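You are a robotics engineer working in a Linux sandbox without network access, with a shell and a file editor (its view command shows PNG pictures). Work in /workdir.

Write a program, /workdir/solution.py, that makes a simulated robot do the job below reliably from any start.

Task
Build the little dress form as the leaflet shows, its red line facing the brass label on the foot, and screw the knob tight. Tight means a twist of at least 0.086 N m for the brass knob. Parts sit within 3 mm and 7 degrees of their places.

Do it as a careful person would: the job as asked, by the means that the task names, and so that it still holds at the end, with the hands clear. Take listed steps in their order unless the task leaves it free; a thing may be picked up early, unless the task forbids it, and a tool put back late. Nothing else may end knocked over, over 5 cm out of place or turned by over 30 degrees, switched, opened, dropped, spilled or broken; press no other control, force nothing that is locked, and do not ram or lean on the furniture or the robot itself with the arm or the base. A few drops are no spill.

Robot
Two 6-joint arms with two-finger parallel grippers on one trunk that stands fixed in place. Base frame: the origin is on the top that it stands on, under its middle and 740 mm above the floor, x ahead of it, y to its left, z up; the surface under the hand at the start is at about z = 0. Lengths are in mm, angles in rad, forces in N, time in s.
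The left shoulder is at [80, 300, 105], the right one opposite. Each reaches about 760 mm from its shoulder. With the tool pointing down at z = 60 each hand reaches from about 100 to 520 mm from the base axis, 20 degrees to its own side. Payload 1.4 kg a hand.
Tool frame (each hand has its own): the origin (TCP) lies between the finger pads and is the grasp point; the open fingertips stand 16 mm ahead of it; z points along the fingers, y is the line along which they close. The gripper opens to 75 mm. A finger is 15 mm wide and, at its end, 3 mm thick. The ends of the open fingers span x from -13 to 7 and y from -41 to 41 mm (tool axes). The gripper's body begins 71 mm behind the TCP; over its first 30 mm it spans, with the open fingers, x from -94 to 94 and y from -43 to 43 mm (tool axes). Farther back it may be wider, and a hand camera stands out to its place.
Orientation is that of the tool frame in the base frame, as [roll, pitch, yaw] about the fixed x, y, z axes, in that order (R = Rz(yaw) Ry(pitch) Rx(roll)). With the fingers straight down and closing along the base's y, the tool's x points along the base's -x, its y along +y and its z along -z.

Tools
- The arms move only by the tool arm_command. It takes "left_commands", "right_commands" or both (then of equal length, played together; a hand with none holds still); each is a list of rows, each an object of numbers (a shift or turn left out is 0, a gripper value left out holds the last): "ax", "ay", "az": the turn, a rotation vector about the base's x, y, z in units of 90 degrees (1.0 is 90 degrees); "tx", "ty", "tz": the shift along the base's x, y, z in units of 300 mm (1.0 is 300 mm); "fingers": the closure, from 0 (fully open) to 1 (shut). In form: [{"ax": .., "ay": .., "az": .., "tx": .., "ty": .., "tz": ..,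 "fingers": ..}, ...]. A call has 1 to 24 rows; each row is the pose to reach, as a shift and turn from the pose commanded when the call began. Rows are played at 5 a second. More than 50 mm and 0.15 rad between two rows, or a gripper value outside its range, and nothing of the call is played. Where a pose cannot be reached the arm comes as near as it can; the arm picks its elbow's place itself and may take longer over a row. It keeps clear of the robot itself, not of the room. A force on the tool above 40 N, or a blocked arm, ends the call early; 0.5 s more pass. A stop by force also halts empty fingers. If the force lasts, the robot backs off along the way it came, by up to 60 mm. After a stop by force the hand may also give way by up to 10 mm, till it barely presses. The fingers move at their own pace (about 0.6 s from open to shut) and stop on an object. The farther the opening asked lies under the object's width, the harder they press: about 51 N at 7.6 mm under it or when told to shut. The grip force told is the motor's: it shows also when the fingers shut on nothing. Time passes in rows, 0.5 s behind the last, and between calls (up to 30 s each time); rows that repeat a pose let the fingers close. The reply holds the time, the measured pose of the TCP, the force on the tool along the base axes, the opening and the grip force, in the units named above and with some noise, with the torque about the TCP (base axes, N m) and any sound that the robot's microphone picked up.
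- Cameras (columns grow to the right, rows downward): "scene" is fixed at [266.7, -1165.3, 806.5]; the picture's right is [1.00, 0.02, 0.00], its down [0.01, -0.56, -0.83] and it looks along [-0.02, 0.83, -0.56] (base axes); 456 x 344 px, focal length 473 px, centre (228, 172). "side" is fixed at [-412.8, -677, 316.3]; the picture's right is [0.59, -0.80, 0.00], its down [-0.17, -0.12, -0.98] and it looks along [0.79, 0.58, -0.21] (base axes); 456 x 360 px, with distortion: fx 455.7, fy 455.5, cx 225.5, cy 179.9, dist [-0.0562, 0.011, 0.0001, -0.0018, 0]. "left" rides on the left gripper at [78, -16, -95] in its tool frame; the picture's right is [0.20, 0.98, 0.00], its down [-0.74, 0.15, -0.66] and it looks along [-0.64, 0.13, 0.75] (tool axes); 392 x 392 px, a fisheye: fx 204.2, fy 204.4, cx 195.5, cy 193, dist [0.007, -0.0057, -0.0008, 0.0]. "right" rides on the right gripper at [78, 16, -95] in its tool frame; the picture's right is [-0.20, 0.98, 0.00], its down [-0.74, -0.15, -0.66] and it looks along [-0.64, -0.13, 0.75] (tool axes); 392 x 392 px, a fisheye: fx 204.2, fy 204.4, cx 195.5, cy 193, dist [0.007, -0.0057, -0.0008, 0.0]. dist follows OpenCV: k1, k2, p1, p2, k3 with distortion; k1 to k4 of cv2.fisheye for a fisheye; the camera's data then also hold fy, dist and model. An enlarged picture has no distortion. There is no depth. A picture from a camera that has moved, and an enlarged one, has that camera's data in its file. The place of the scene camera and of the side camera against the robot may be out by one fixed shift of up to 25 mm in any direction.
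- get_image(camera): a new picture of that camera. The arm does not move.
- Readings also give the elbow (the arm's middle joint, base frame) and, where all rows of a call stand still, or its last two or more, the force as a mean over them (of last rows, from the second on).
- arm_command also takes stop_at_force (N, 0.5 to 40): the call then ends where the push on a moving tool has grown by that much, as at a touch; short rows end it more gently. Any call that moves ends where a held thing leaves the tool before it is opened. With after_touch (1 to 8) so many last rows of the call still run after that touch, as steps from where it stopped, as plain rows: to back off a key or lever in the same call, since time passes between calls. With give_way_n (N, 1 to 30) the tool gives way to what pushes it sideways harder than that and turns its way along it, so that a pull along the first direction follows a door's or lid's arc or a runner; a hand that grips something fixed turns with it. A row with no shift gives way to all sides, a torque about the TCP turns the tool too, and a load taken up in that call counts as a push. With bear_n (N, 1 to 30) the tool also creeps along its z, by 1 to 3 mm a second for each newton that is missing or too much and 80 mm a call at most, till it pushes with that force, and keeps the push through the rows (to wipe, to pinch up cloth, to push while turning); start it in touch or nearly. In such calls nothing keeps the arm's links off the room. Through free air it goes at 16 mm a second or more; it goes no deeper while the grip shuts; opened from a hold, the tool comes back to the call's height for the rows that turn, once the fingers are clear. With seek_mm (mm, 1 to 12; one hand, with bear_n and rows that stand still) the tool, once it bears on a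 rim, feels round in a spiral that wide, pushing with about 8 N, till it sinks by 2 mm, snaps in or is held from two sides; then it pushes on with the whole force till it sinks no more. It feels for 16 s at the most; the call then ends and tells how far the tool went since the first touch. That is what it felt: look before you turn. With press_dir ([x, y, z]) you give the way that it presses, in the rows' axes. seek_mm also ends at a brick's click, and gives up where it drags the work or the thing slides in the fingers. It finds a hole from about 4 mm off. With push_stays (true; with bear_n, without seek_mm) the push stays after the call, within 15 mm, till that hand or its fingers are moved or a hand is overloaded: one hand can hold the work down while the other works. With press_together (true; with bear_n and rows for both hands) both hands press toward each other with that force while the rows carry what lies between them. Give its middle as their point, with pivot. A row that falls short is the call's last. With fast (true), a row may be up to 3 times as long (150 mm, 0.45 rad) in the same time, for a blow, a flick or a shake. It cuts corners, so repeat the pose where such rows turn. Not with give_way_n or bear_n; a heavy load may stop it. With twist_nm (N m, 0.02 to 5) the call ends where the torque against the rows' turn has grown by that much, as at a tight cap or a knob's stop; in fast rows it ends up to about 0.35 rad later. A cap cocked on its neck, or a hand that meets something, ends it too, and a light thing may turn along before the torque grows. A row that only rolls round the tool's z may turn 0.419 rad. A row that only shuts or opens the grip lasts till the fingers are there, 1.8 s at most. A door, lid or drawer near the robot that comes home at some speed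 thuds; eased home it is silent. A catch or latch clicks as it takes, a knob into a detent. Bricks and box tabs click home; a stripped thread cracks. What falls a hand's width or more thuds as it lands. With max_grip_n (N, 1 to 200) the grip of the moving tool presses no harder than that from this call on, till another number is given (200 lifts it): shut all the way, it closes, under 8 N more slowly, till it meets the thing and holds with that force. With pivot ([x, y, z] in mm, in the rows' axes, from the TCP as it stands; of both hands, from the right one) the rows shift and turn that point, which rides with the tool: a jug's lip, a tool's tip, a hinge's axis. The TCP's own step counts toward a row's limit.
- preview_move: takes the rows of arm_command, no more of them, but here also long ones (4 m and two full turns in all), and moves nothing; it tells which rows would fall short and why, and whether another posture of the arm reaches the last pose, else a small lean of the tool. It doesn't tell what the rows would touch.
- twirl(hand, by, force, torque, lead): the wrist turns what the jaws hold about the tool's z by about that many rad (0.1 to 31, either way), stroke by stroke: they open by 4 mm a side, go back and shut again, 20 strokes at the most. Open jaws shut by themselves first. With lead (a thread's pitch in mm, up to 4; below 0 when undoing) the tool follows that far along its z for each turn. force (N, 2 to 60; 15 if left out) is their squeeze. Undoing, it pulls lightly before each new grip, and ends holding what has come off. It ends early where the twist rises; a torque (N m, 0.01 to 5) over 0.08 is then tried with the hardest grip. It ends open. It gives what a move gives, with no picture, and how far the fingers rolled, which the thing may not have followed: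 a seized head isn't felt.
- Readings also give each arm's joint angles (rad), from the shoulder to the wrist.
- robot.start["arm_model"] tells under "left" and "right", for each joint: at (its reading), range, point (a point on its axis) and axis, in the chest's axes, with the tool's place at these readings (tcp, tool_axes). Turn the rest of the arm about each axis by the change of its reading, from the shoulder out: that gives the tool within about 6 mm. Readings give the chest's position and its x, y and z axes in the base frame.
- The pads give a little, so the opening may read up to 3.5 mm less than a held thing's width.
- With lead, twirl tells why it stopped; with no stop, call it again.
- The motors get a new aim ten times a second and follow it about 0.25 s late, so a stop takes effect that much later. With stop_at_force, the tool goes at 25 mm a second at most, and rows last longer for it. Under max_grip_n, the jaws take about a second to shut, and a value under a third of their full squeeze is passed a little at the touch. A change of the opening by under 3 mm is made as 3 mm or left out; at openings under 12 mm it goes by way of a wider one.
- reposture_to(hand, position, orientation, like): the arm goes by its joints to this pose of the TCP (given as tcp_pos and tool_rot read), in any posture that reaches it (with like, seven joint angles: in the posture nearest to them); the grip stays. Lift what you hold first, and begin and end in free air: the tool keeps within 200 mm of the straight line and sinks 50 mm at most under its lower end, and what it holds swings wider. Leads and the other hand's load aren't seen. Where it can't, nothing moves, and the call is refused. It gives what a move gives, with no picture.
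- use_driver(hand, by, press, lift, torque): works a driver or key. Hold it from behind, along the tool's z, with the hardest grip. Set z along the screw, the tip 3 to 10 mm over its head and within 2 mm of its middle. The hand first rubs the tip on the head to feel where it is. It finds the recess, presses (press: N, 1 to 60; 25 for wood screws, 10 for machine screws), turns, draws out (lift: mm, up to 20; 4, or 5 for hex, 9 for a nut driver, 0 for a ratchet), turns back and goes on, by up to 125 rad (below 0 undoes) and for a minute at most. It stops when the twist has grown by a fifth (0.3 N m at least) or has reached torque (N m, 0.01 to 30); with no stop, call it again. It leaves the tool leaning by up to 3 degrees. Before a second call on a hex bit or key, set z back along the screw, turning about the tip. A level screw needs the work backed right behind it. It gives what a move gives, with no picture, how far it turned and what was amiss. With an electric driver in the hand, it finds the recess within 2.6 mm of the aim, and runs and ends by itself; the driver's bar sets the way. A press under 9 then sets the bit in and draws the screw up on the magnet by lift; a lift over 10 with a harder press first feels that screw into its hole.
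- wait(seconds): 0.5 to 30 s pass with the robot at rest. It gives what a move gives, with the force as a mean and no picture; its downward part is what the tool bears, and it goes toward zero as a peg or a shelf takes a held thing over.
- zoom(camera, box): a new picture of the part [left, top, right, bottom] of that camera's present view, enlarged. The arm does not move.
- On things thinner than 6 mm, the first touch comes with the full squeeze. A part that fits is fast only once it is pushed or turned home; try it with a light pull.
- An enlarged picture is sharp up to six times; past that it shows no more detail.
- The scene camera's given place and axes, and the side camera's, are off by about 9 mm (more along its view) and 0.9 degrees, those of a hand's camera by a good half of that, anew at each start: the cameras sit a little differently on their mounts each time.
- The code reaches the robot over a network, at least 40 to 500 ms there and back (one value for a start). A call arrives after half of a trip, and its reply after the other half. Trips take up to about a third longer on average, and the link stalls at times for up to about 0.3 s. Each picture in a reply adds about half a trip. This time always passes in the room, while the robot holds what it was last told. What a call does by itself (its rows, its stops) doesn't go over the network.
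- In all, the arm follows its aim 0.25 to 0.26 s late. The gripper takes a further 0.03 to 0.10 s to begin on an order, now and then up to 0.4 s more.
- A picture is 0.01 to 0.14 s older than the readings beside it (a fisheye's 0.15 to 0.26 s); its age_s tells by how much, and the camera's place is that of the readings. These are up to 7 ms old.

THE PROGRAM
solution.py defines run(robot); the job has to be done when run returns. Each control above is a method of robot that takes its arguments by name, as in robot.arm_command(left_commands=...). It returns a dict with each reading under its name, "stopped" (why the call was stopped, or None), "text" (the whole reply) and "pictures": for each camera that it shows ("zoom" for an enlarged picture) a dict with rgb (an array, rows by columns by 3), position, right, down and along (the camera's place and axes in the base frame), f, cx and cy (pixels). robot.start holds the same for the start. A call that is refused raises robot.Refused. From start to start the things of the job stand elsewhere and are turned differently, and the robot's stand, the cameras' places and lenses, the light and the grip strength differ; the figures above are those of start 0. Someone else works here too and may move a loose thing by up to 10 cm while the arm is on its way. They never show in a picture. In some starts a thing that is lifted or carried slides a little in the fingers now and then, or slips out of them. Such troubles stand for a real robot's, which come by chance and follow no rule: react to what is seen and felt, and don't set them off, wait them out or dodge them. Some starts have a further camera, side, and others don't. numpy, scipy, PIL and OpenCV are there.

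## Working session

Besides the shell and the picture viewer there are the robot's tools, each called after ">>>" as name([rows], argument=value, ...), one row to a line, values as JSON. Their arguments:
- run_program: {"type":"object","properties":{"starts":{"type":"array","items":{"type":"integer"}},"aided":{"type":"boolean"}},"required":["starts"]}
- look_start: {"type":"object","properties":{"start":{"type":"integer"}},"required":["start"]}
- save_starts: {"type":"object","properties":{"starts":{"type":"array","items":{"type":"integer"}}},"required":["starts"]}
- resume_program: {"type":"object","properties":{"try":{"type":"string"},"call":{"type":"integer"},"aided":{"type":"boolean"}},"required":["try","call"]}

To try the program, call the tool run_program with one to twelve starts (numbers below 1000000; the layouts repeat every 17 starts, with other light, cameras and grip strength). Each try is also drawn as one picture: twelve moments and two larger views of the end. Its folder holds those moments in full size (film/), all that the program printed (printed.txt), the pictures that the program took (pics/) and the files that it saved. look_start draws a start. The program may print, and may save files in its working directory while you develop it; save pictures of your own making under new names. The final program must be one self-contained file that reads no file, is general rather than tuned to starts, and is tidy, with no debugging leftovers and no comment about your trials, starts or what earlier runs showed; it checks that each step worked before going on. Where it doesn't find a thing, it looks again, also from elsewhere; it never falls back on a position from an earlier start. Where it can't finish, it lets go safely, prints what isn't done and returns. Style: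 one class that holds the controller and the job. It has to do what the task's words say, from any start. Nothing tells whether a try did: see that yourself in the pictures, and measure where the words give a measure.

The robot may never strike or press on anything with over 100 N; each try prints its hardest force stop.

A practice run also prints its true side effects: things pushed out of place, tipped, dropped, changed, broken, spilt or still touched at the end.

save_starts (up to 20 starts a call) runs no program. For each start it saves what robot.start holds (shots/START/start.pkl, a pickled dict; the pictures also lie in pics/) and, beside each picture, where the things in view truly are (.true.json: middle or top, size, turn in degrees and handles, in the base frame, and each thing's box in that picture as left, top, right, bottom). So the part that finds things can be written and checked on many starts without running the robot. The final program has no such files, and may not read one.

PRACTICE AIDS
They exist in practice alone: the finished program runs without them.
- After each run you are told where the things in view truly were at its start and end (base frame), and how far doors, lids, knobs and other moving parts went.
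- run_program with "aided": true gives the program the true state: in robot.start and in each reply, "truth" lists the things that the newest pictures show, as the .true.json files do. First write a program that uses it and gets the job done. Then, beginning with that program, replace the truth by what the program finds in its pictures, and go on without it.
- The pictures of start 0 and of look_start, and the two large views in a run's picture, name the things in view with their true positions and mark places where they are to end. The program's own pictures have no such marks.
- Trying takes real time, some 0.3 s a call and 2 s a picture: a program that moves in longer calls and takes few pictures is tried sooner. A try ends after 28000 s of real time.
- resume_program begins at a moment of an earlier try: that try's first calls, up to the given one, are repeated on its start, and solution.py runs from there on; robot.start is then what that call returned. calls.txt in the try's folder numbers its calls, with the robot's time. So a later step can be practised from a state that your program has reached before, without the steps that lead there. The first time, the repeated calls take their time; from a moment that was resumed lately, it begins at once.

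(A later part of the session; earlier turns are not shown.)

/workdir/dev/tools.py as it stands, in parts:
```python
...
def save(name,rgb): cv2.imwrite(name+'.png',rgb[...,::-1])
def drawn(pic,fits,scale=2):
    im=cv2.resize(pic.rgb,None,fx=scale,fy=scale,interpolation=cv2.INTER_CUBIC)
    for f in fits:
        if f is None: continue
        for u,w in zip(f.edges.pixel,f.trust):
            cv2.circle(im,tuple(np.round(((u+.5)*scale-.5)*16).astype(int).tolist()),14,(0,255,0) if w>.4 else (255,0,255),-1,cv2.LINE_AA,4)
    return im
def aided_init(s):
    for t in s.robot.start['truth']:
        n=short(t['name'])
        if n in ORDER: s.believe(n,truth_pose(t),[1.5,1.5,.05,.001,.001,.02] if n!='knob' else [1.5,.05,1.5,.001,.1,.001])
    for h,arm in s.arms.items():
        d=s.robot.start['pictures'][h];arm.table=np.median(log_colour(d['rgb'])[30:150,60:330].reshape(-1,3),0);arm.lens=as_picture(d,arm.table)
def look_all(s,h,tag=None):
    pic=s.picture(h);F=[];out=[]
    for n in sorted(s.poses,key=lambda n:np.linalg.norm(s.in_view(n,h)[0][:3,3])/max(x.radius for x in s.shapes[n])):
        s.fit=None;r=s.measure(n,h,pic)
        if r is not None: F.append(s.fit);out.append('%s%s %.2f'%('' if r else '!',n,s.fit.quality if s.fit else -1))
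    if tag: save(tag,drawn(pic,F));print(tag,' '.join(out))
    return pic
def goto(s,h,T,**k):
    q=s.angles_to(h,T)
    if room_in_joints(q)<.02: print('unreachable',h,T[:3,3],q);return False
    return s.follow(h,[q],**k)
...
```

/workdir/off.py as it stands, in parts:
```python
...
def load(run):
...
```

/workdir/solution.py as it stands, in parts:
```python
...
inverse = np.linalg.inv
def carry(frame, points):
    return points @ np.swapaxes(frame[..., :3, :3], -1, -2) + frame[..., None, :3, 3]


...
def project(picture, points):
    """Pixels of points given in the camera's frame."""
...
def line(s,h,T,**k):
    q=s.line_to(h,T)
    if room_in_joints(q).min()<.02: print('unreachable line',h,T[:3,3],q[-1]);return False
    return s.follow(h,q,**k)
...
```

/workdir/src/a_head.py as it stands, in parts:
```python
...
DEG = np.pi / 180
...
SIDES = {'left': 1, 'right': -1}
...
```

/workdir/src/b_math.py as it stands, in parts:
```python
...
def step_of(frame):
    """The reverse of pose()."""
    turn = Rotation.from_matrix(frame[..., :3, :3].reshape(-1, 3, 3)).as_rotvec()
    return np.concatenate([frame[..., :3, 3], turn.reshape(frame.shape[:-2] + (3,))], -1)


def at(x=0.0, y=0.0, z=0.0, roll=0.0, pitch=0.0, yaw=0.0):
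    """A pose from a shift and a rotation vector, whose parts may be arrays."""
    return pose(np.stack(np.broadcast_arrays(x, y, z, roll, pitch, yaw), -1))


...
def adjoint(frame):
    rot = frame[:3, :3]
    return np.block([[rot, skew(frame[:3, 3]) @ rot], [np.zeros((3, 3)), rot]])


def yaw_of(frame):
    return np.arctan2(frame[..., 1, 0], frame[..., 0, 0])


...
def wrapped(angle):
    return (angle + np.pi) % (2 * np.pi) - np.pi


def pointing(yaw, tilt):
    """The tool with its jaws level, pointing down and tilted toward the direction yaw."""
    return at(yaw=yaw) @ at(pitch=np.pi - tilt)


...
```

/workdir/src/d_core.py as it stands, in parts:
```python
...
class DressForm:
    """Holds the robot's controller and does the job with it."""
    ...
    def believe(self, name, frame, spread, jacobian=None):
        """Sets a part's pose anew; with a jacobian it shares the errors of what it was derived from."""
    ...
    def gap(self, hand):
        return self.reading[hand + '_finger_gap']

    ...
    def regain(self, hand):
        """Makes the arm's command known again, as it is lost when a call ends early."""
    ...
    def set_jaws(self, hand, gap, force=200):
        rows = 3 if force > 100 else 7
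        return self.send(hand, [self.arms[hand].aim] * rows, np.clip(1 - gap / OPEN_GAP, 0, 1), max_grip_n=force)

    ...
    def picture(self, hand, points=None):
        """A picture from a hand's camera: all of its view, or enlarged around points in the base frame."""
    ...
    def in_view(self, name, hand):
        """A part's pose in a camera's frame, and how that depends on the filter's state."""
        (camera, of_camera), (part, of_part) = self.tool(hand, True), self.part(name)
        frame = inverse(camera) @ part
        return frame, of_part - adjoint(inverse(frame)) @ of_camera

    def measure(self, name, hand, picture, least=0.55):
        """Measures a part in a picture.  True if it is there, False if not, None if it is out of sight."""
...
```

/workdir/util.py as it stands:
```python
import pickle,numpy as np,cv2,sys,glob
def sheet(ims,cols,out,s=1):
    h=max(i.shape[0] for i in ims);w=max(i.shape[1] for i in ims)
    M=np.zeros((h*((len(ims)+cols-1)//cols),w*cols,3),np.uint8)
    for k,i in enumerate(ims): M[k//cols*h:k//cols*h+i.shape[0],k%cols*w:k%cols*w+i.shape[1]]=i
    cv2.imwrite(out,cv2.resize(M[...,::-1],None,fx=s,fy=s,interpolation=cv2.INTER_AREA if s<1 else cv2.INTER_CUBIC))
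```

>>> run_program(starts=[0], aided=true)

```text
start 0: the program ran to its end; ended at 62 s after 48 calls; force stops 0; side effects: none; picture: runs/010_start0/film.png
truly, at the start (base frame, mm): iron foot middle [349.0, -125.0, 42.0], turned 43.0 degrees; felt ring middle [518.0, -171.0, 9.0], turned -58.0 degrees; turned sleeve middle [225.0, -64.0, 18.0], turned 122.0 degrees; oval plate middle [243.0, 67.0, 11.0], turned -122.0 degrees; seat section middle [385.0, 365.0, 18.0], turned 20.0 degrees; hip section middle [407.0, -287.0, 19.0], turned 139.0 degrees; waist section middle [551.0, -76.0, 18.0], turned 98.0 degrees; midriff section middle [185.0, -246.0, 18.0], turned 168.0 degrees; bust section middle [465.0, 114.0, 20.0], turned -89.0 degrees; shoulder section middle [197.0, -402.0, 36.0], turned -118.0 degrees; neck section middle [334.0, 228.0, 9.0], turned 90.0 degrees; neck disc middle [510.0, 232.0, 5.0], turned 18.0 degrees; brass knob middle [377.0, -394.0, 11.0], turned -67.0 degrees; leaflet middle [655.0, 259.0, 133.0], turned -91.0 degrees; figure card middle [667.0, -283.0, 120.0], turned -93.0 degrees
truly, at the end (base frame, mm): iron foot middle [349.0, -125.0, 42.0], turned 43.0 degrees; felt ring middle [518.0, -171.0, 9.0], turned -58.0 degrees; turned sleeve middle [225.0, -64.0, 18.0], turned 122.0 degrees; oval plate middle [243.0, 67.0, 11.0], turned -122.0 degrees; seat section middle [385.0, 365.0, 18.0], turned 20.0 degrees; hip section middle [407.0, -287.0, 19.0], turned 139.0 degrees; waist section middle [551.0, -76.0, 18.0], turned 98.0 degrees; midriff section middle [185.0, -246.0, 18.0], turned 168.0 degrees; bust section middle [465.0, 114.0, 20.0], turned -89.0 degrees; shoulder section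 middle [197.0, -402.0, 36.0], turned -118.0 degrees; neck section middle [334.0, 228.0, 9.0], turned 90.0 degrees; neck disc middle [510.0, 232.0, 5.0], turned 18.0 degrees; brass knob middle [377.0, -394.0, 11.0], turned -67.0 degrees; leaflet middle [655.0, 259.0, 133.0], turned -91.0 degrees; figure card middle [667.0, -283.0, 120.0], turned -93.0 degrees
.92
[-4.44  2.38  0.38  1.11 -6.77 -4.66]
left3 seat 0.81 disc 1.00
[ 2.75 -2.69  6.03 -4.05 -3.71 -4.03]
left4 foot 0.87 plate 0.85 seat 0.82 bust 0.86 hip 0.77 waist 1.00 neck 0.99 ring 0.98 sleeve 0.82 disc 0.94 knob 0.87
unreachable left [380. 280. 200.] [-0.12  0.13  1.39  1.52  0.97 -1.51]
[ 2.75 -2.69  6.03 -4.05 -3.71 -4.03]
left5 foot 0.86 plate 0.93 seat 0.82 bust 0.85 hip 0.80 waist 0.95 neck 0.97 ring 0.97 sleeve 0.84 disc 0.94 knob 0.95
[ 1.93 -4.66 -2.33  1.16  0.5   0.73]
left6 seat 0.84 bust 0.79 waist 0.92 neck 0.99 ring 1.00 disc 0.94
[    6.18     8.06    -7.72    68.04    -1.77     7.58 15697.2   3323.74 -5612.95    -3.07   -20.13    -0.09     0.02     0.02     0.05   985.91  2068.58  4054.07     2.48    -0.99     1.48   233.57
   289.16    51.14    -1.79     0.62    -2.11] [[ -7.11 -10.63 -17.55 -14.52 -11.67 -10.3 ]
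 [  2.31  16.59  11.91  11.77  10.4   12.3 ]]
clock: 18.1
left_tcp_pos: [301.0, 329.6, 260.9]
left_tool_rot: [3.117, 0.592, 3.128]
left_contact_force: [0.3, -0.6, 2.2]
left_wrist_torque: [0.05, 0.02, 0.03]
left_finger_gap: 74.9
left_finger_force: 0.1
left_joint angles: [-0.141, -0.347, 0.0, 1.609, 1.29, 1.508, -0.129]
left_elbow: [-9.1, 290.1, 
right0 foot 0.71 hip 0.94 waist 0.91 ring 0.88 knob 0.90
[ -0.24 -12.97  -7.58   5.06  -2.07  -1.88]
right1 foot 0.96 hip 0.92 waist 0.95 bust 0.76 ring 0.95 knob 0.98
[ 2.8   7.66  5.09 -1.91  3.02  1.26]
right2 foot 0.97 hip 0.90 plate 0.89 waist 0.93 bust 0.72 ring 0.91 seat 0.76 sleeve 0.86 neck 0.92
[-4.78  2.69  1.8   1.59 -3.79 -1.24]
right3 hip 0.94 knob 0.90
[ 5.73 -0.92  2.7  -2.77 -3.14  3.04]
right4 foot 0.96 hip 0.88 plate 0.94 bust 0.78 waist 0.95 seat 0.77 ring 0.94 sleeve 0.90 neck 0.95 knob 1.00 disc 0.85
unreachable right [ 380. -280.  200.] [-0.1   0.23  1.29  1.63  1.01 -1.5 ]
[ 5.73 -0.92  2.7  -2.77 -3.14  3.04]
right5 foot 0.96 hip 0.88 plate 0.96 bust 0.77 waist 0.96 seat 0.78 ring 0.94 sleeve 0.92 neck 0.95 knob 1.00 disc 0.85
[ 2.83 -7.58  2.43 -3.12  2.51  0.53]
right6 foot 0.94 hip 0.94 waist 0.96 bust 0.90 ring 0.96 knob 1.00
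[   -10.76      3.58     -7.51    -56.93    -46.82      6.73 -14033.8   -4117.08    439.59     -3.34    -15.78     -0.17      0.04      0.01      0.03   -433.96   3408.37  -4619.55     -2.53
     -2.98     -2.53    201.26   -482.43     -0.43      1.73     -2.34     -2.1 ] [[ -6.33  -9.07 -15.67 -10.02 -10.93 -11.27]
 [  2.52  13.95  13.01  10.71  13.01  10.25]]
unreachable left [380.  60. 200.] [ 0.8  -0.15  1.9   0.72  2.09  2.21]
```

```bash
cd /workdir && cat > t2.py <<'E'
from util import *
from solution import *
L=pickle.load(open('runs/010_start0/hand.pkl','rb'))
sheet([l[0].rgb for l in L[1::2]]+[L[0][0].rgb],4,'v/a.png',1.25)
sheet([cv2.imread('runs/010_start0/%s.png'%n)[...,::-1] for n in('left2','right4')],2,'v/b.png')
E
python3 t2.py
```

```text
(no output)
```

View /workdir/v/a.png

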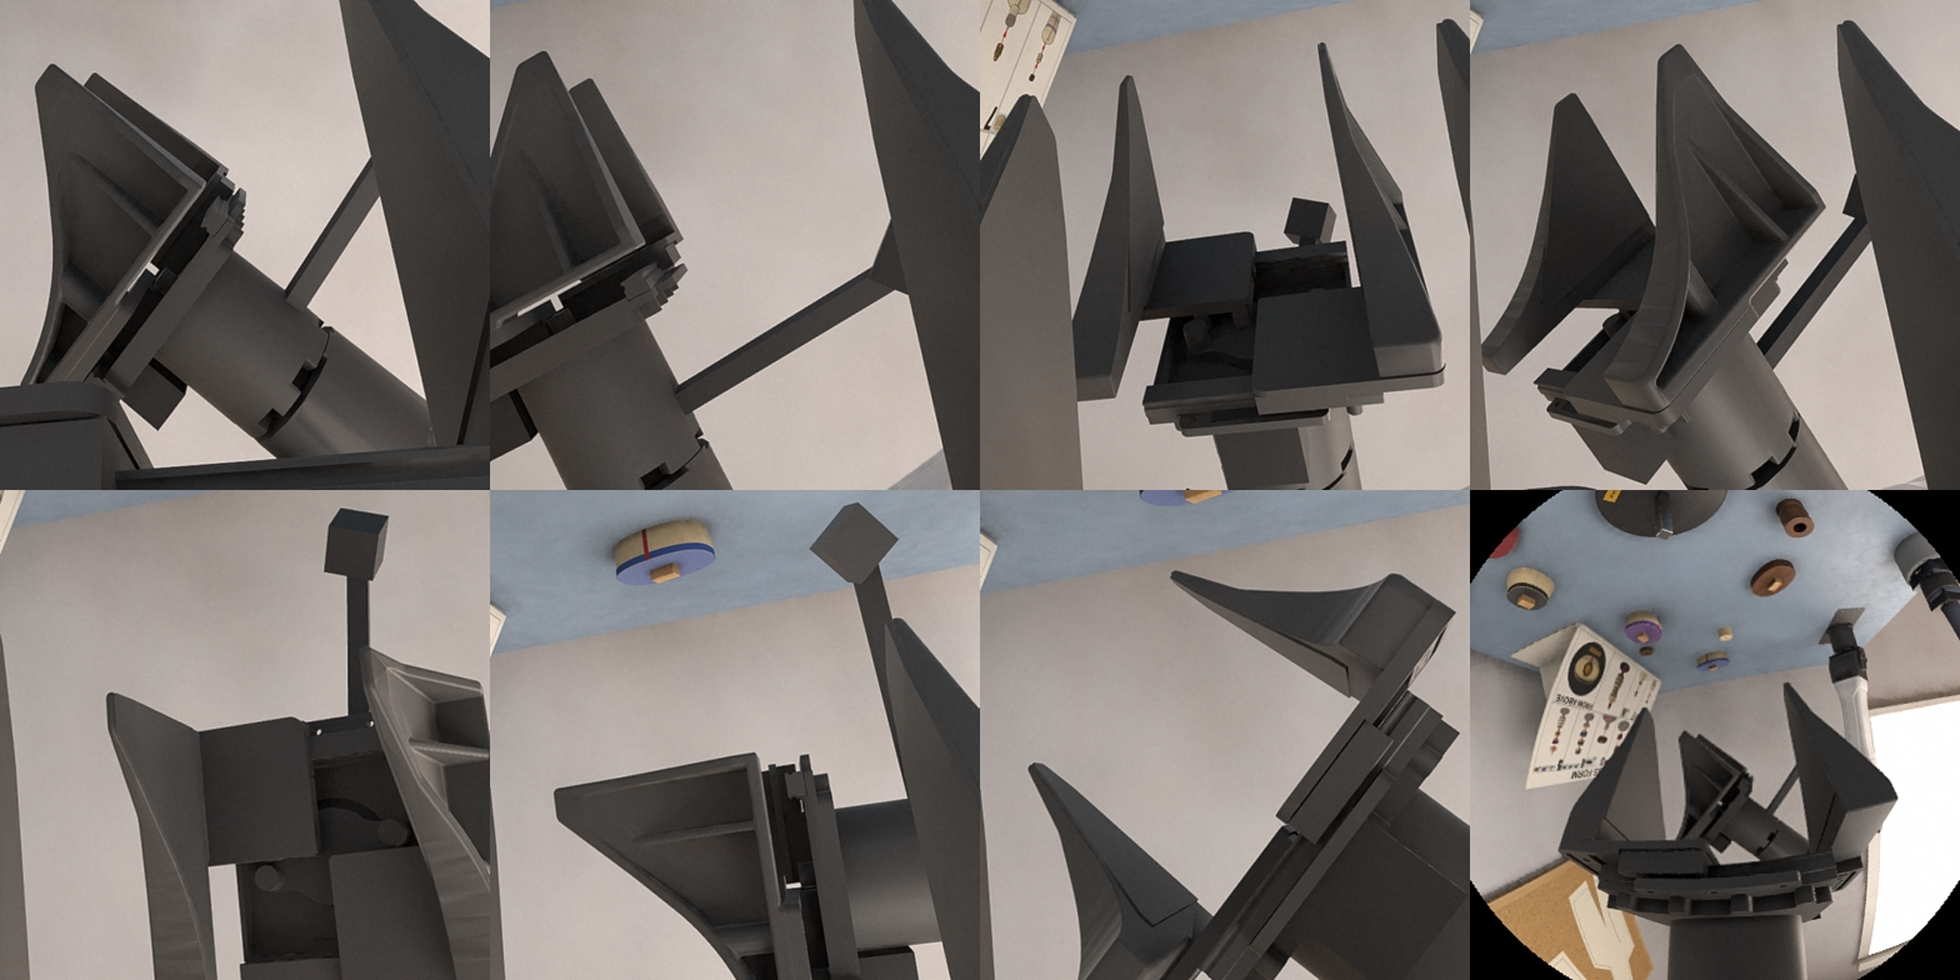

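View /workdir/v/b.png

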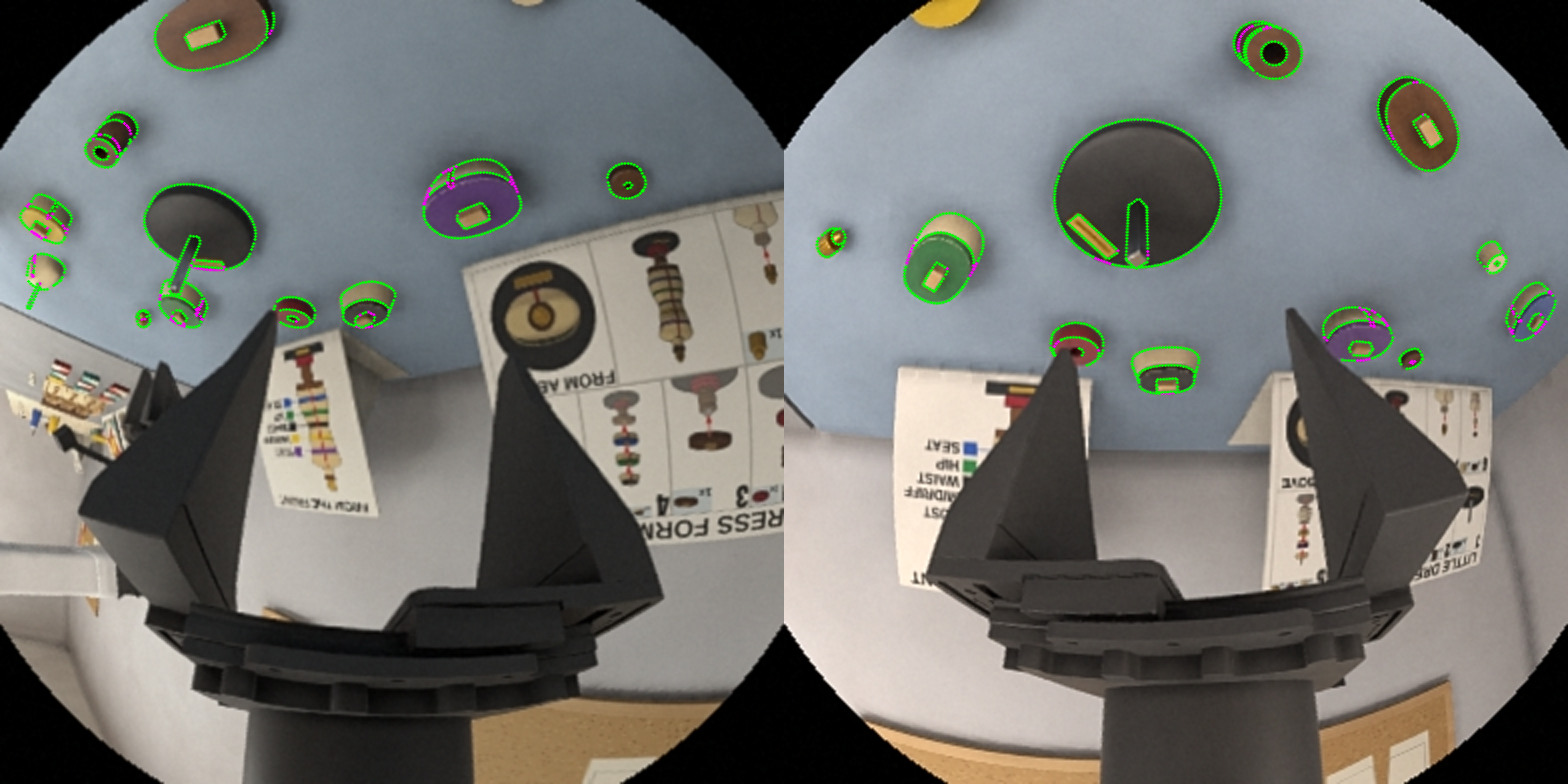

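```bash
cd /workdir && cat > t2.py <<'E'
from util import *
from solution import *
L=pickle.load(open('runs/010_start0/hand.pkl','rb'))
def rect(k,plane,val,ur,vr,s=4):
    pic,back,T,_,_=L[k]
    u,v=np.meshgrid(np.arange(*ur,1/s),np.arange(*vr,1/s));w=0*u+val
    X=np.stack({'y':[u,w,v],'x':[w,u,v],'z':[u,v,w]}[plane],-1)
    px=project(pic,carry(back@T,X.reshape(-1,3))).reshape(u.shape+(2,)).astype(np.float32)
    im=cv2.remap((255*(pic.rgb/255.)**.6).astype(np.uint8),px,None,cv2.INTER_LINEAR)
    for a in range(-200,200,20):
        c=(255,0,0) if a==0 else (0,160,255)
        cv2.line(im,(int((a-ur[0])*s),0),(int((a-ur[0])*s),2000),c,1);cv2.line(im,(0,int((a-vr[0])*s)),(2000,int((a-vr[0])*s)),c,1)
        cv2.putText(im,str(a),(int((a-ur[0])*s)+2,12),0,.4,(255,255,0));cv2.putText(im,str(a),(2,int((a-vr[0])*s)-2),0,.4,(255,255,0))
    print(k,(inverse(back@T))[:3,3])
    return im
sheet([rect(1,'y',-39,(-110,110),(-150,30),3),rect(11,'y',-16,(-110,110),(-150,30),3),rect(13,'x',0,(-110,110),(-150,30),3),rect(11,'y',-39,(-110,110),(-150,30),3),rect(5,'x',-10,(-110,110),(-150,30),3),rect(13,'x',-80,(-110,110),(-150,30),3)],3,'v/a.png')
E
python3 t2.py
```

```text
1 [  36.18 -317.17  -56.83]
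11 [ -18.09 -318.76  -66.04]
13 [-316.69  -14.55  -76.6 ]
11 [ -18.09 -318.76  -66.04]
5 [-273.62  -38.78   96.28]
13 [-316.69  -14.55  -76.6 ]
```

View /workdir/v/a.png

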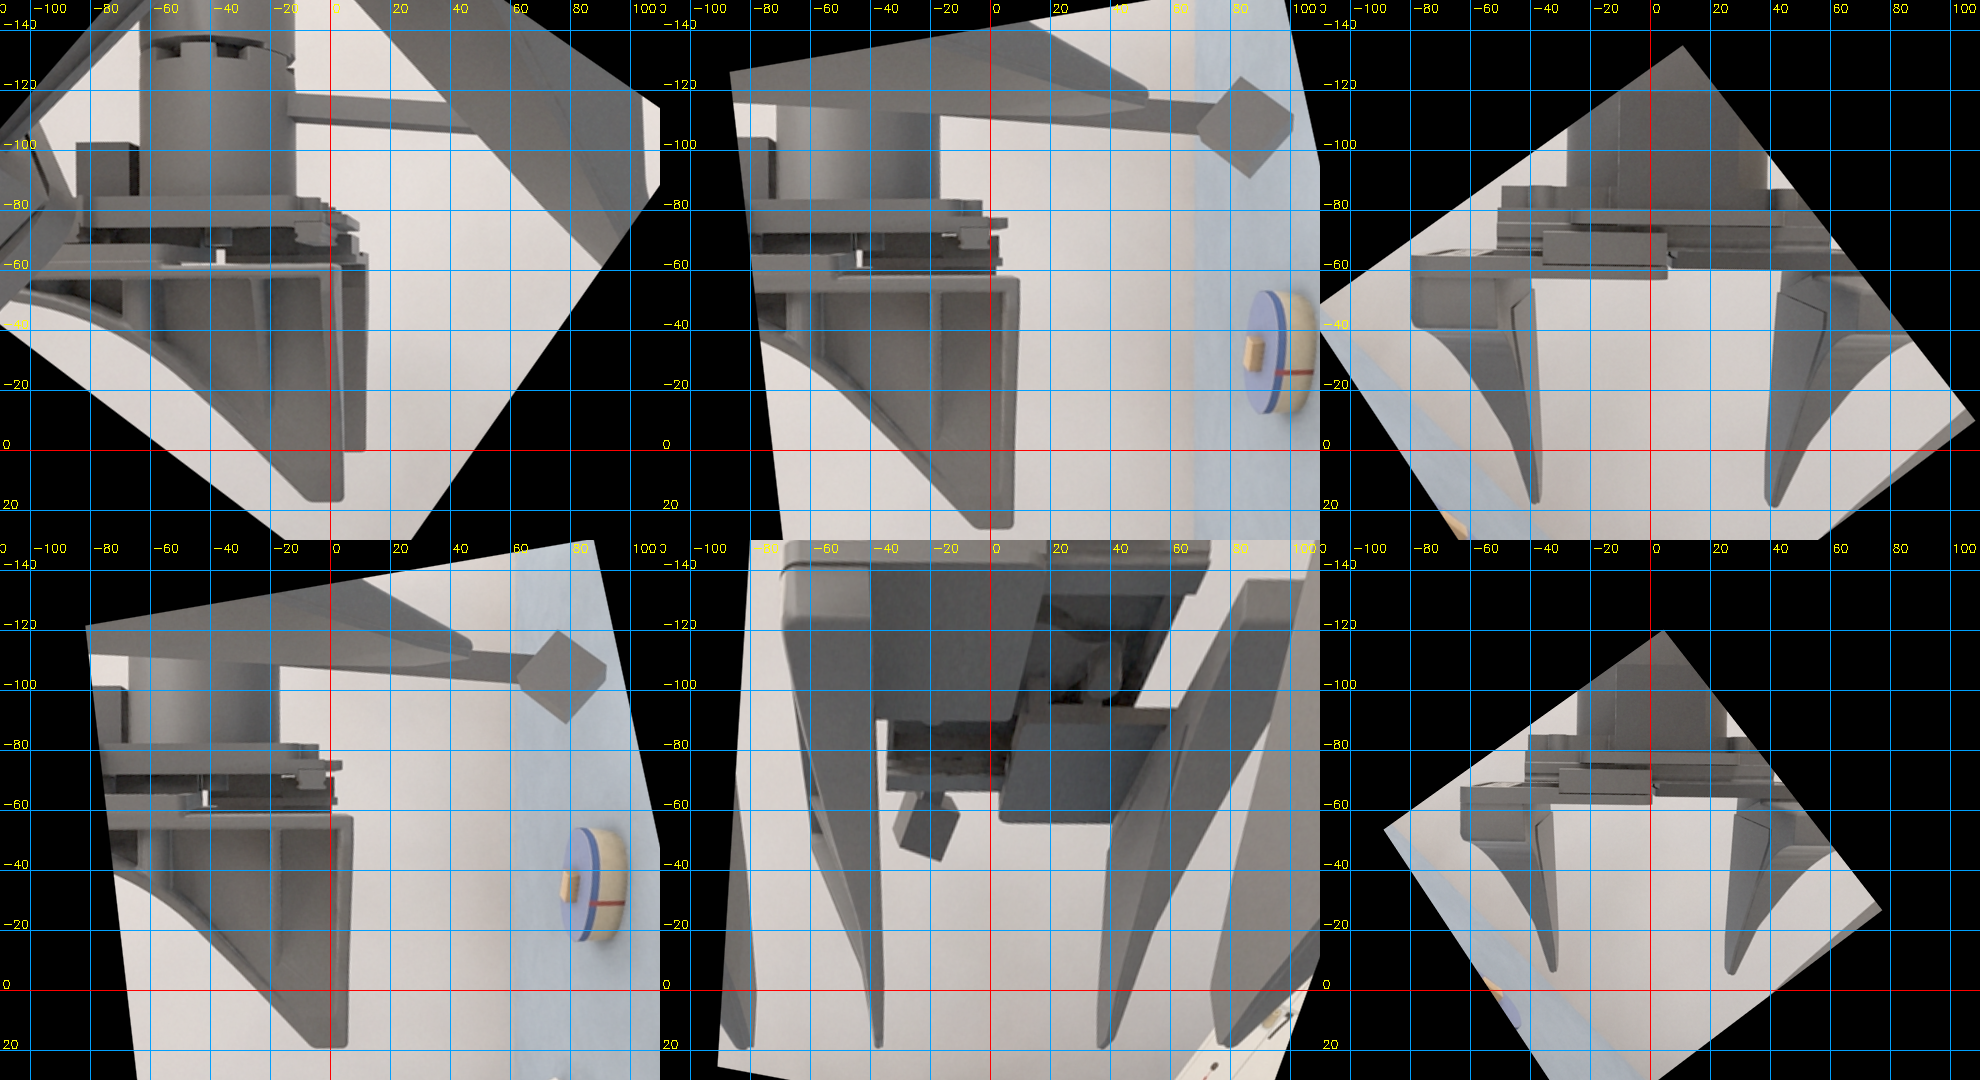

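```bash
cd /workdir && sed -i 's/^FINGER = .*/FINGER = [(-62, 46, 13, -40), (-20, 23, 8, -17), (0, 13, 4, -7), (16, 6, 1.5, -1)]  # z, half width and thickness, x/' src/a_head.py && cat >> dev/tools.py <<'E'
def calib(s):
    for h in SIDES:
        s.regain(h);g=SIDES[h];look_all(s,h)
        for i,(p,yaw,tilt) in enumerate([((330,300,230),0,25),((350,150,220),-50,30),((350,380,220),40,30),((300,120,200),-20,15),((380,280,200),-80,45),((300,330,250),0,30)]):
            goto(s,h,at(p[0],p[1]*g,p[2])@pointing(yaw*DEG*g,tilt*DEG));look_all(s,h)
def box(s,n,pad=6):
    P=np.vstack([x.points for x in s.shapes[n]]);lo,hi=P.min(0)-pad,P.max(0)+pad
    return carry(s.part(n)[0],np.array([[x,y,z] for x in(lo[0],hi[0]) for y in(lo[1],hi[1]) for z in(lo[2],hi[2])]))
def hold(s,h,n,spread=(1,1,1,.02,.02,.03)):
    tool,jt=s.tool(h);part,jp=s.part(n);rel=inverse(tool)@part
    s.believe(n,rel,spread,jp-adjoint(inverse(rel))@jt);s.holder[n]=h
def letgo(s,n,spread=(1,1,1,.01,.01,.03)):
    part,jp=s.part(n);s.believe(n,part,spread,jp);del s.holder[n]
E
cat > dev/x2.py <<'E'
def run(robot):
    s=DressForm(robot);aided_init(s);calib(s);log=[]
    for h,names in (('left',['seat','plate','neck','disc']),('right',['hip','shoulder','ring','knob'])):
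        g=SIDES[h];o='right' if g>0 else 'left'
        for n in names:
            goto(s,o,at(300,-330*g,250)@pointing(0,30*DEG))
            P=s.poses[n];c=carry(P,np.array([[0,0,8 if n=='knob' else 0.]]))[0];rad=np.arctan2(c[1]-300*g,c[0]-60)
            yaw=yaw_of(P) if n in('seat','plate','hip','shoulder') else np.arctan2(P[1,2],P[0,2]) if n=='knob' else rad
            if abs(wrapped(yaw-rad))>np.pi/2: yaw+=np.pi
            G=at(c[0],c[1],19)@pointing(yaw,0)
            goto(s,h,at(z=140)@G);line(s,h,at(z=75)@G);look_all(s,h);s.measure(n,h,s.picture(h,box(s,n)));
            c=carry(s.poses[n],np.array([[0,0,8 if n=='knob' else 0.]]))[0];G=at(c[0],c[1],19)@pointing(yaw,0)
            line(s,h,at(z=25)@G);line(s,h,G,pace=10);s.set_jaws(h,0,15);print(n,'gap',s.gap(h),s.reading[h+'_finger_force'],step_of(inverse(G)@s.tool(h)[0]))
            hold(s,h,n);before=s.poses[n]
            line(s,h,at(z=120)@G);pic=s.picture(h,box(s,n));r=s.measure(n,h,pic);save('held_'+n,drawn(pic,[s.fit]));print(r,s.fit.quality,step_of(inverse(before)@s.poses[n])*[1,1,1,57,57,57])
            goto(s,h,at(330,150*g,230)@pointing(-60*g*DEG,45*DEG))
            goto(s,h,at(350,20*g,215)@pointing(-80*g*DEG,(100 if n!='knob' else 60)*DEG))
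            goto(s,o,at(350,-80*g,275)@pointing(80*g*DEG,45*DEG))
            pic=s.picture(o,box(s,n));r=s.measure(n,o,pic,.3);print(r,s.fit.quality if s.fit else 0)
            log.append((n,pic,s.in_view(n,o)[0]))
            goto(s,o,at(300,-330*g,250)@pointing(0,30*DEG))
            goto(s,h,at(330,150*g,230)@pointing(-60*g*DEG,45*DEG))
            goto(s,h,at(z=140)@G);line(s,h,at(z=20)@G);line(s,h,G,pace=10);s.set_jaws(h,75);letgo(s,n);line(s,h,at(z=140)@G)
    pickle.dump(log,open('under.pkl','wb'))
E
./mk dev/tools.py dev/x2.py
```

```text
(no output)
```

>>> run_program(starts=[0], aided=true)

```text
start 0: the program crashed; ended at 311 s after 150 calls; force stops 0; side effects: form shoulder is still touched; picture: runs/011_start0/film.png
truly, at the start (base frame, mm): iron foot middle [349.0, -125.0, 42.0], turned 43.0 degrees; felt ring middle [518.0, -171.0, 9.0], turned -58.0 degrees; turned sleeve middle [225.0, -64.0, 18.0], turned 122.0 degrees; oval plate middle [243.0, 67.0, 11.0], turned -122.0 degrees; seat section middle [385.0, 365.0, 18.0], turned 20.0 degrees; hip section middle [407.0, -287.0, 19.0], turned 139.0 degrees; waist section middle [551.0, -76.0, 18.0], turned 98.0 degrees; midriff section middle [185.0, -246.0, 18.0], turned 168.0 degrees; bust section middle [465.0, 114.0, 20.0], turned -89.0 degrees; shoulder section middle [197.0, -402.0, 36.0], turned -118.0 degrees; neck section middle [334.0, 228.0, 9.0], turned 90.0 degrees; neck disc middle [510.0, 232.0, 5.0], turned 18.0 degrees; brass knob middle [377.0, -394.0, 11.0], turned -67.0 degrees; leaflet middle [655.0, 259.0, 133.0], turned -91.0 degrees; figure card middle [667.0, -283.0, 120.0], turned -93.0 degrees
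truly, at the end (base frame, mm): iron foot middle [349.0, -125.0, 42.0], turned 43.0 degrees; felt ring middle [518.0, -171.0, 9.0], turned -58.0 degrees; turned sleeve middle [225.0, -64.0, 18.0], turned 122.0 degrees; oval plate middle [244.0, 67.0, 11.0], turned -122.0 degrees; seat section middle [462.0, 348.0, 18.0], turned 33.0 degrees; hip section middle [350.0, -335.0, 19.0], turned 134.0 degrees; waist section middle [551.0, -76.0, 18.0], turned 98.0 degrees; midriff section middle [185.0, -246.0, 18.0], turned 168.0 degrees; bust section middle [465.0, 114.0, 20.0], turned -89.0 degrees; shoulder section middle [195.0, -400.0, 36.0], turned -117.0 degrees; neck section middle [338.0, 140.0, 9.0], turned 50.0 degrees; neck disc middle [496.0, -134.0, 5.0], turned -40.0 degrees; brass knob middle [377.0, -394.0, 11.0], turned -67.0 degrees; leaflet middle [668.0, 262.0, 133.0], turned -92.0 degrees
[ 1.12 -0.79  1.2   0.53  1.49 -0.28]
False 0.041666666666666664
unreachable left [510.96 233.35 159.  ] [nan nan nan nan nan nan]
unreachable line left [510.96 233.35  94.  ] [nan nan nan nan nan nan]
disc gap 28.1 15.0 [ 1.78  2.71 -3.56 -0.02 -0.   -0.02]
unreachable line left [511.   233.36 139.  ] [nan nan nan nan nan nan]
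True 1.0 [1.41 3.24 1.5  0.34 0.23 0.39]
True 0.9528301886792453
unreachable left [511.   233.36 159.  ] [nan nan nan nan nan nan]
unreachable line left [511.   233.36 159.  ] [nan nan nan nan nan nan]
unreachable right [ 407.69 -288.14  159.  ] [-0.03  0.52  1.04  1.64  1.61  0.67]
hip gap 56.4 11.2 [ 1.69  5.64 -3.54 -0.01 -0.   -0.01]
unreachable line right [ 407.84 -287.87  139.  ] [-0.02  0.5   1.14  1.55  1.61  0.67]
True 0.9563492063492064 [ 0.73 -6.12  0.63  0.03  0.34 -0.42]
False 0.1893491124260355
unreachable right [ 407.84 -287.87  159.  ] [-0.02  0.53  1.03  1.65  1.61  0.67]
unreachable line right [ 407.84 -287.87  159.  ] [-0.02  0.53  1.03  1.65  1.61  0.67]
unreachable right [ 197.96 -404.1   159.  ] [-0.78 -0.29  1.95  1.55  1.63  1.26]
shoulder gap 53.5 10.7 [ 7.46 -1.04  1.31  0.01 -0.01  0.  ]
True 0.989247311827957 [ 0.75 -0.6   0.48  0.47 -0.07  0.5 ]
True 1.0
unreachable right [ 196.87 -404.41  159.  ] [-0.79 -0.3   1.95  1.55  1.63  1.25]
unreachable line right [ 196.87 -404.41  159.  ] [-0.79 -0.3   1.95  1.55  1.63  1.25]
unreachable right [ 518.53 -172.89  159.  ] [nan nan nan nan nan nan]
unreachable line right [ 518.53 -172.89   94.  ] [nan nan nan nan nan nan]
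unreachable line right [ 518.52 -172.88   44.  ] [nan nan nan nan nan nan]
unreachable line right [ 518.52 -172.88   19.  ] [nan nan nan nan nan nan]
ring gap 53.5 11.9 [ 368.54 -130.03    1.31    0.02    0.      2.31]
unreachable line right [ 518.52 -172.88  139.  ] [nan nan nan nan nan nan]
Traceback (most recent call last):
  File "solution.py", line 757, in run
    line(s,h,at(z=120)@G);pic=s.picture(h,box(s,n));r=s.measure(n,h,pic);save('held_'+n,drawn(pic,[s.fit]));print(r,s.fit.quality,step_of(inverse(before)@s.poses[n])*[1,1,1,57,57,57])
                                                                                                                    ^^^^^^^^^^^^^
AttributeError: 'NoneType' object has no attribute 'quality'
```

```bash
cd /workdir && head -20 runs/011_start0/printed.txt; tail -30 runs/011_start0/calls.txt | cut -c1-200; cat > t2.py <<'E'
from util import *
sheet([cv2.imread(f)[...,::-1] for f in sorted(glob.glob('runs/011_start0/held_*.png'))],3,'v/a.png',.7)
fs=sorted(glob.glob('runs/011_start0/pics/*zoom*.png'));print(len(fs))
sheet([cv2.imread(f)[...,::-1] for f in fs[2::3]],3,'v/b.png',1.5)
E
python3 t2.py
```

```text
unreachable left [380. 280. 200.] [-0.22  0.13  1.44  1.54  0.79 -1.63]
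unreachable right [ 380. -280.  200.] [-0.18  0.24  1.34  1.64  0.83 -1.6 ]
seat gap 0.0 38.7 [-0.91 -0.94 -0.85  0.   -0.01  0.01]
False 0.024242424242424242 [ 0.  0.  0.  0. -0.  0.]
False 0.08374384236453201
plate gap 53.5 13.1 [ 0.11  0.74 -0.15 -0.    0.   -0.  ]
True 0.9953488372093023 [ 0.09  1.83  1.24  0.29  0.01 -0.29]
True 0.9803921568627451
neck gap 27.1 12.1 [-0.27  0.76  1.44 -0.   -0.   -0.01]
True 0.958974358974359 [ 1.12 -0.79  1.2   0.53  1.49 -0.28]
False 0.041666666666666664
unreachable left [510.96 233.35 159.  ] [nan nan nan nan nan nan]
unreachable line left [510.96 233.35  94.  ] [nan nan nan nan nan nan]
disc gap 28.1 15.0 [ 1.78  2.71 -3.56 -0.02 -0.   -0.02]
unreachable line left [511.   233.36 139.  ] [nan nan nan nan nan nan]
True 1.0 [1.41 3.24 1.5  0.34 0.23 0.39]
True 0.9528301886792453
unreachable left [511.   233.36 159.  ] [nan nan nan nan nan nan]
unreachable line left [511.   233.36 159.  ] [nan nan nan nan nan nan]
unreachable right [ 407.69 -288.14  159.  ] [-0.03  0.52  1.04  1.64  1.61  0.67]
121 247.5 s arm_command
122 253.0 s arm_command
123 253.8 s arm_command
124 255.5 s arm_command
125 257.0 s arm_command
126 258.1 s arm_command
127 262.4 s arm_command
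128 262.5 s get_image
129 262.9 s zoom
130 264.6 s arm_command
131 266.3 s arm_command
132 269.8 s arm_command
133 272.3 s arm_command
134 272.4 s zoom
135 278.1 s arm_command
136 279.5 s arm_command
137 282.6 s arm_command
138 286.1 s arm_command
139 286.3 s zoom
140 289.9 s arm_command
141 292.9 s arm_command
142 298.4 s arm_command
143 302.5 s arm_command
144 304.2 s arm_command
145 305.7 s arm_command
146 306.7 s arm_command
147 306.9 s get_image
148 307.3 s zoom
149 310.8 s arm_command
150 311.0 s zoom
20
```

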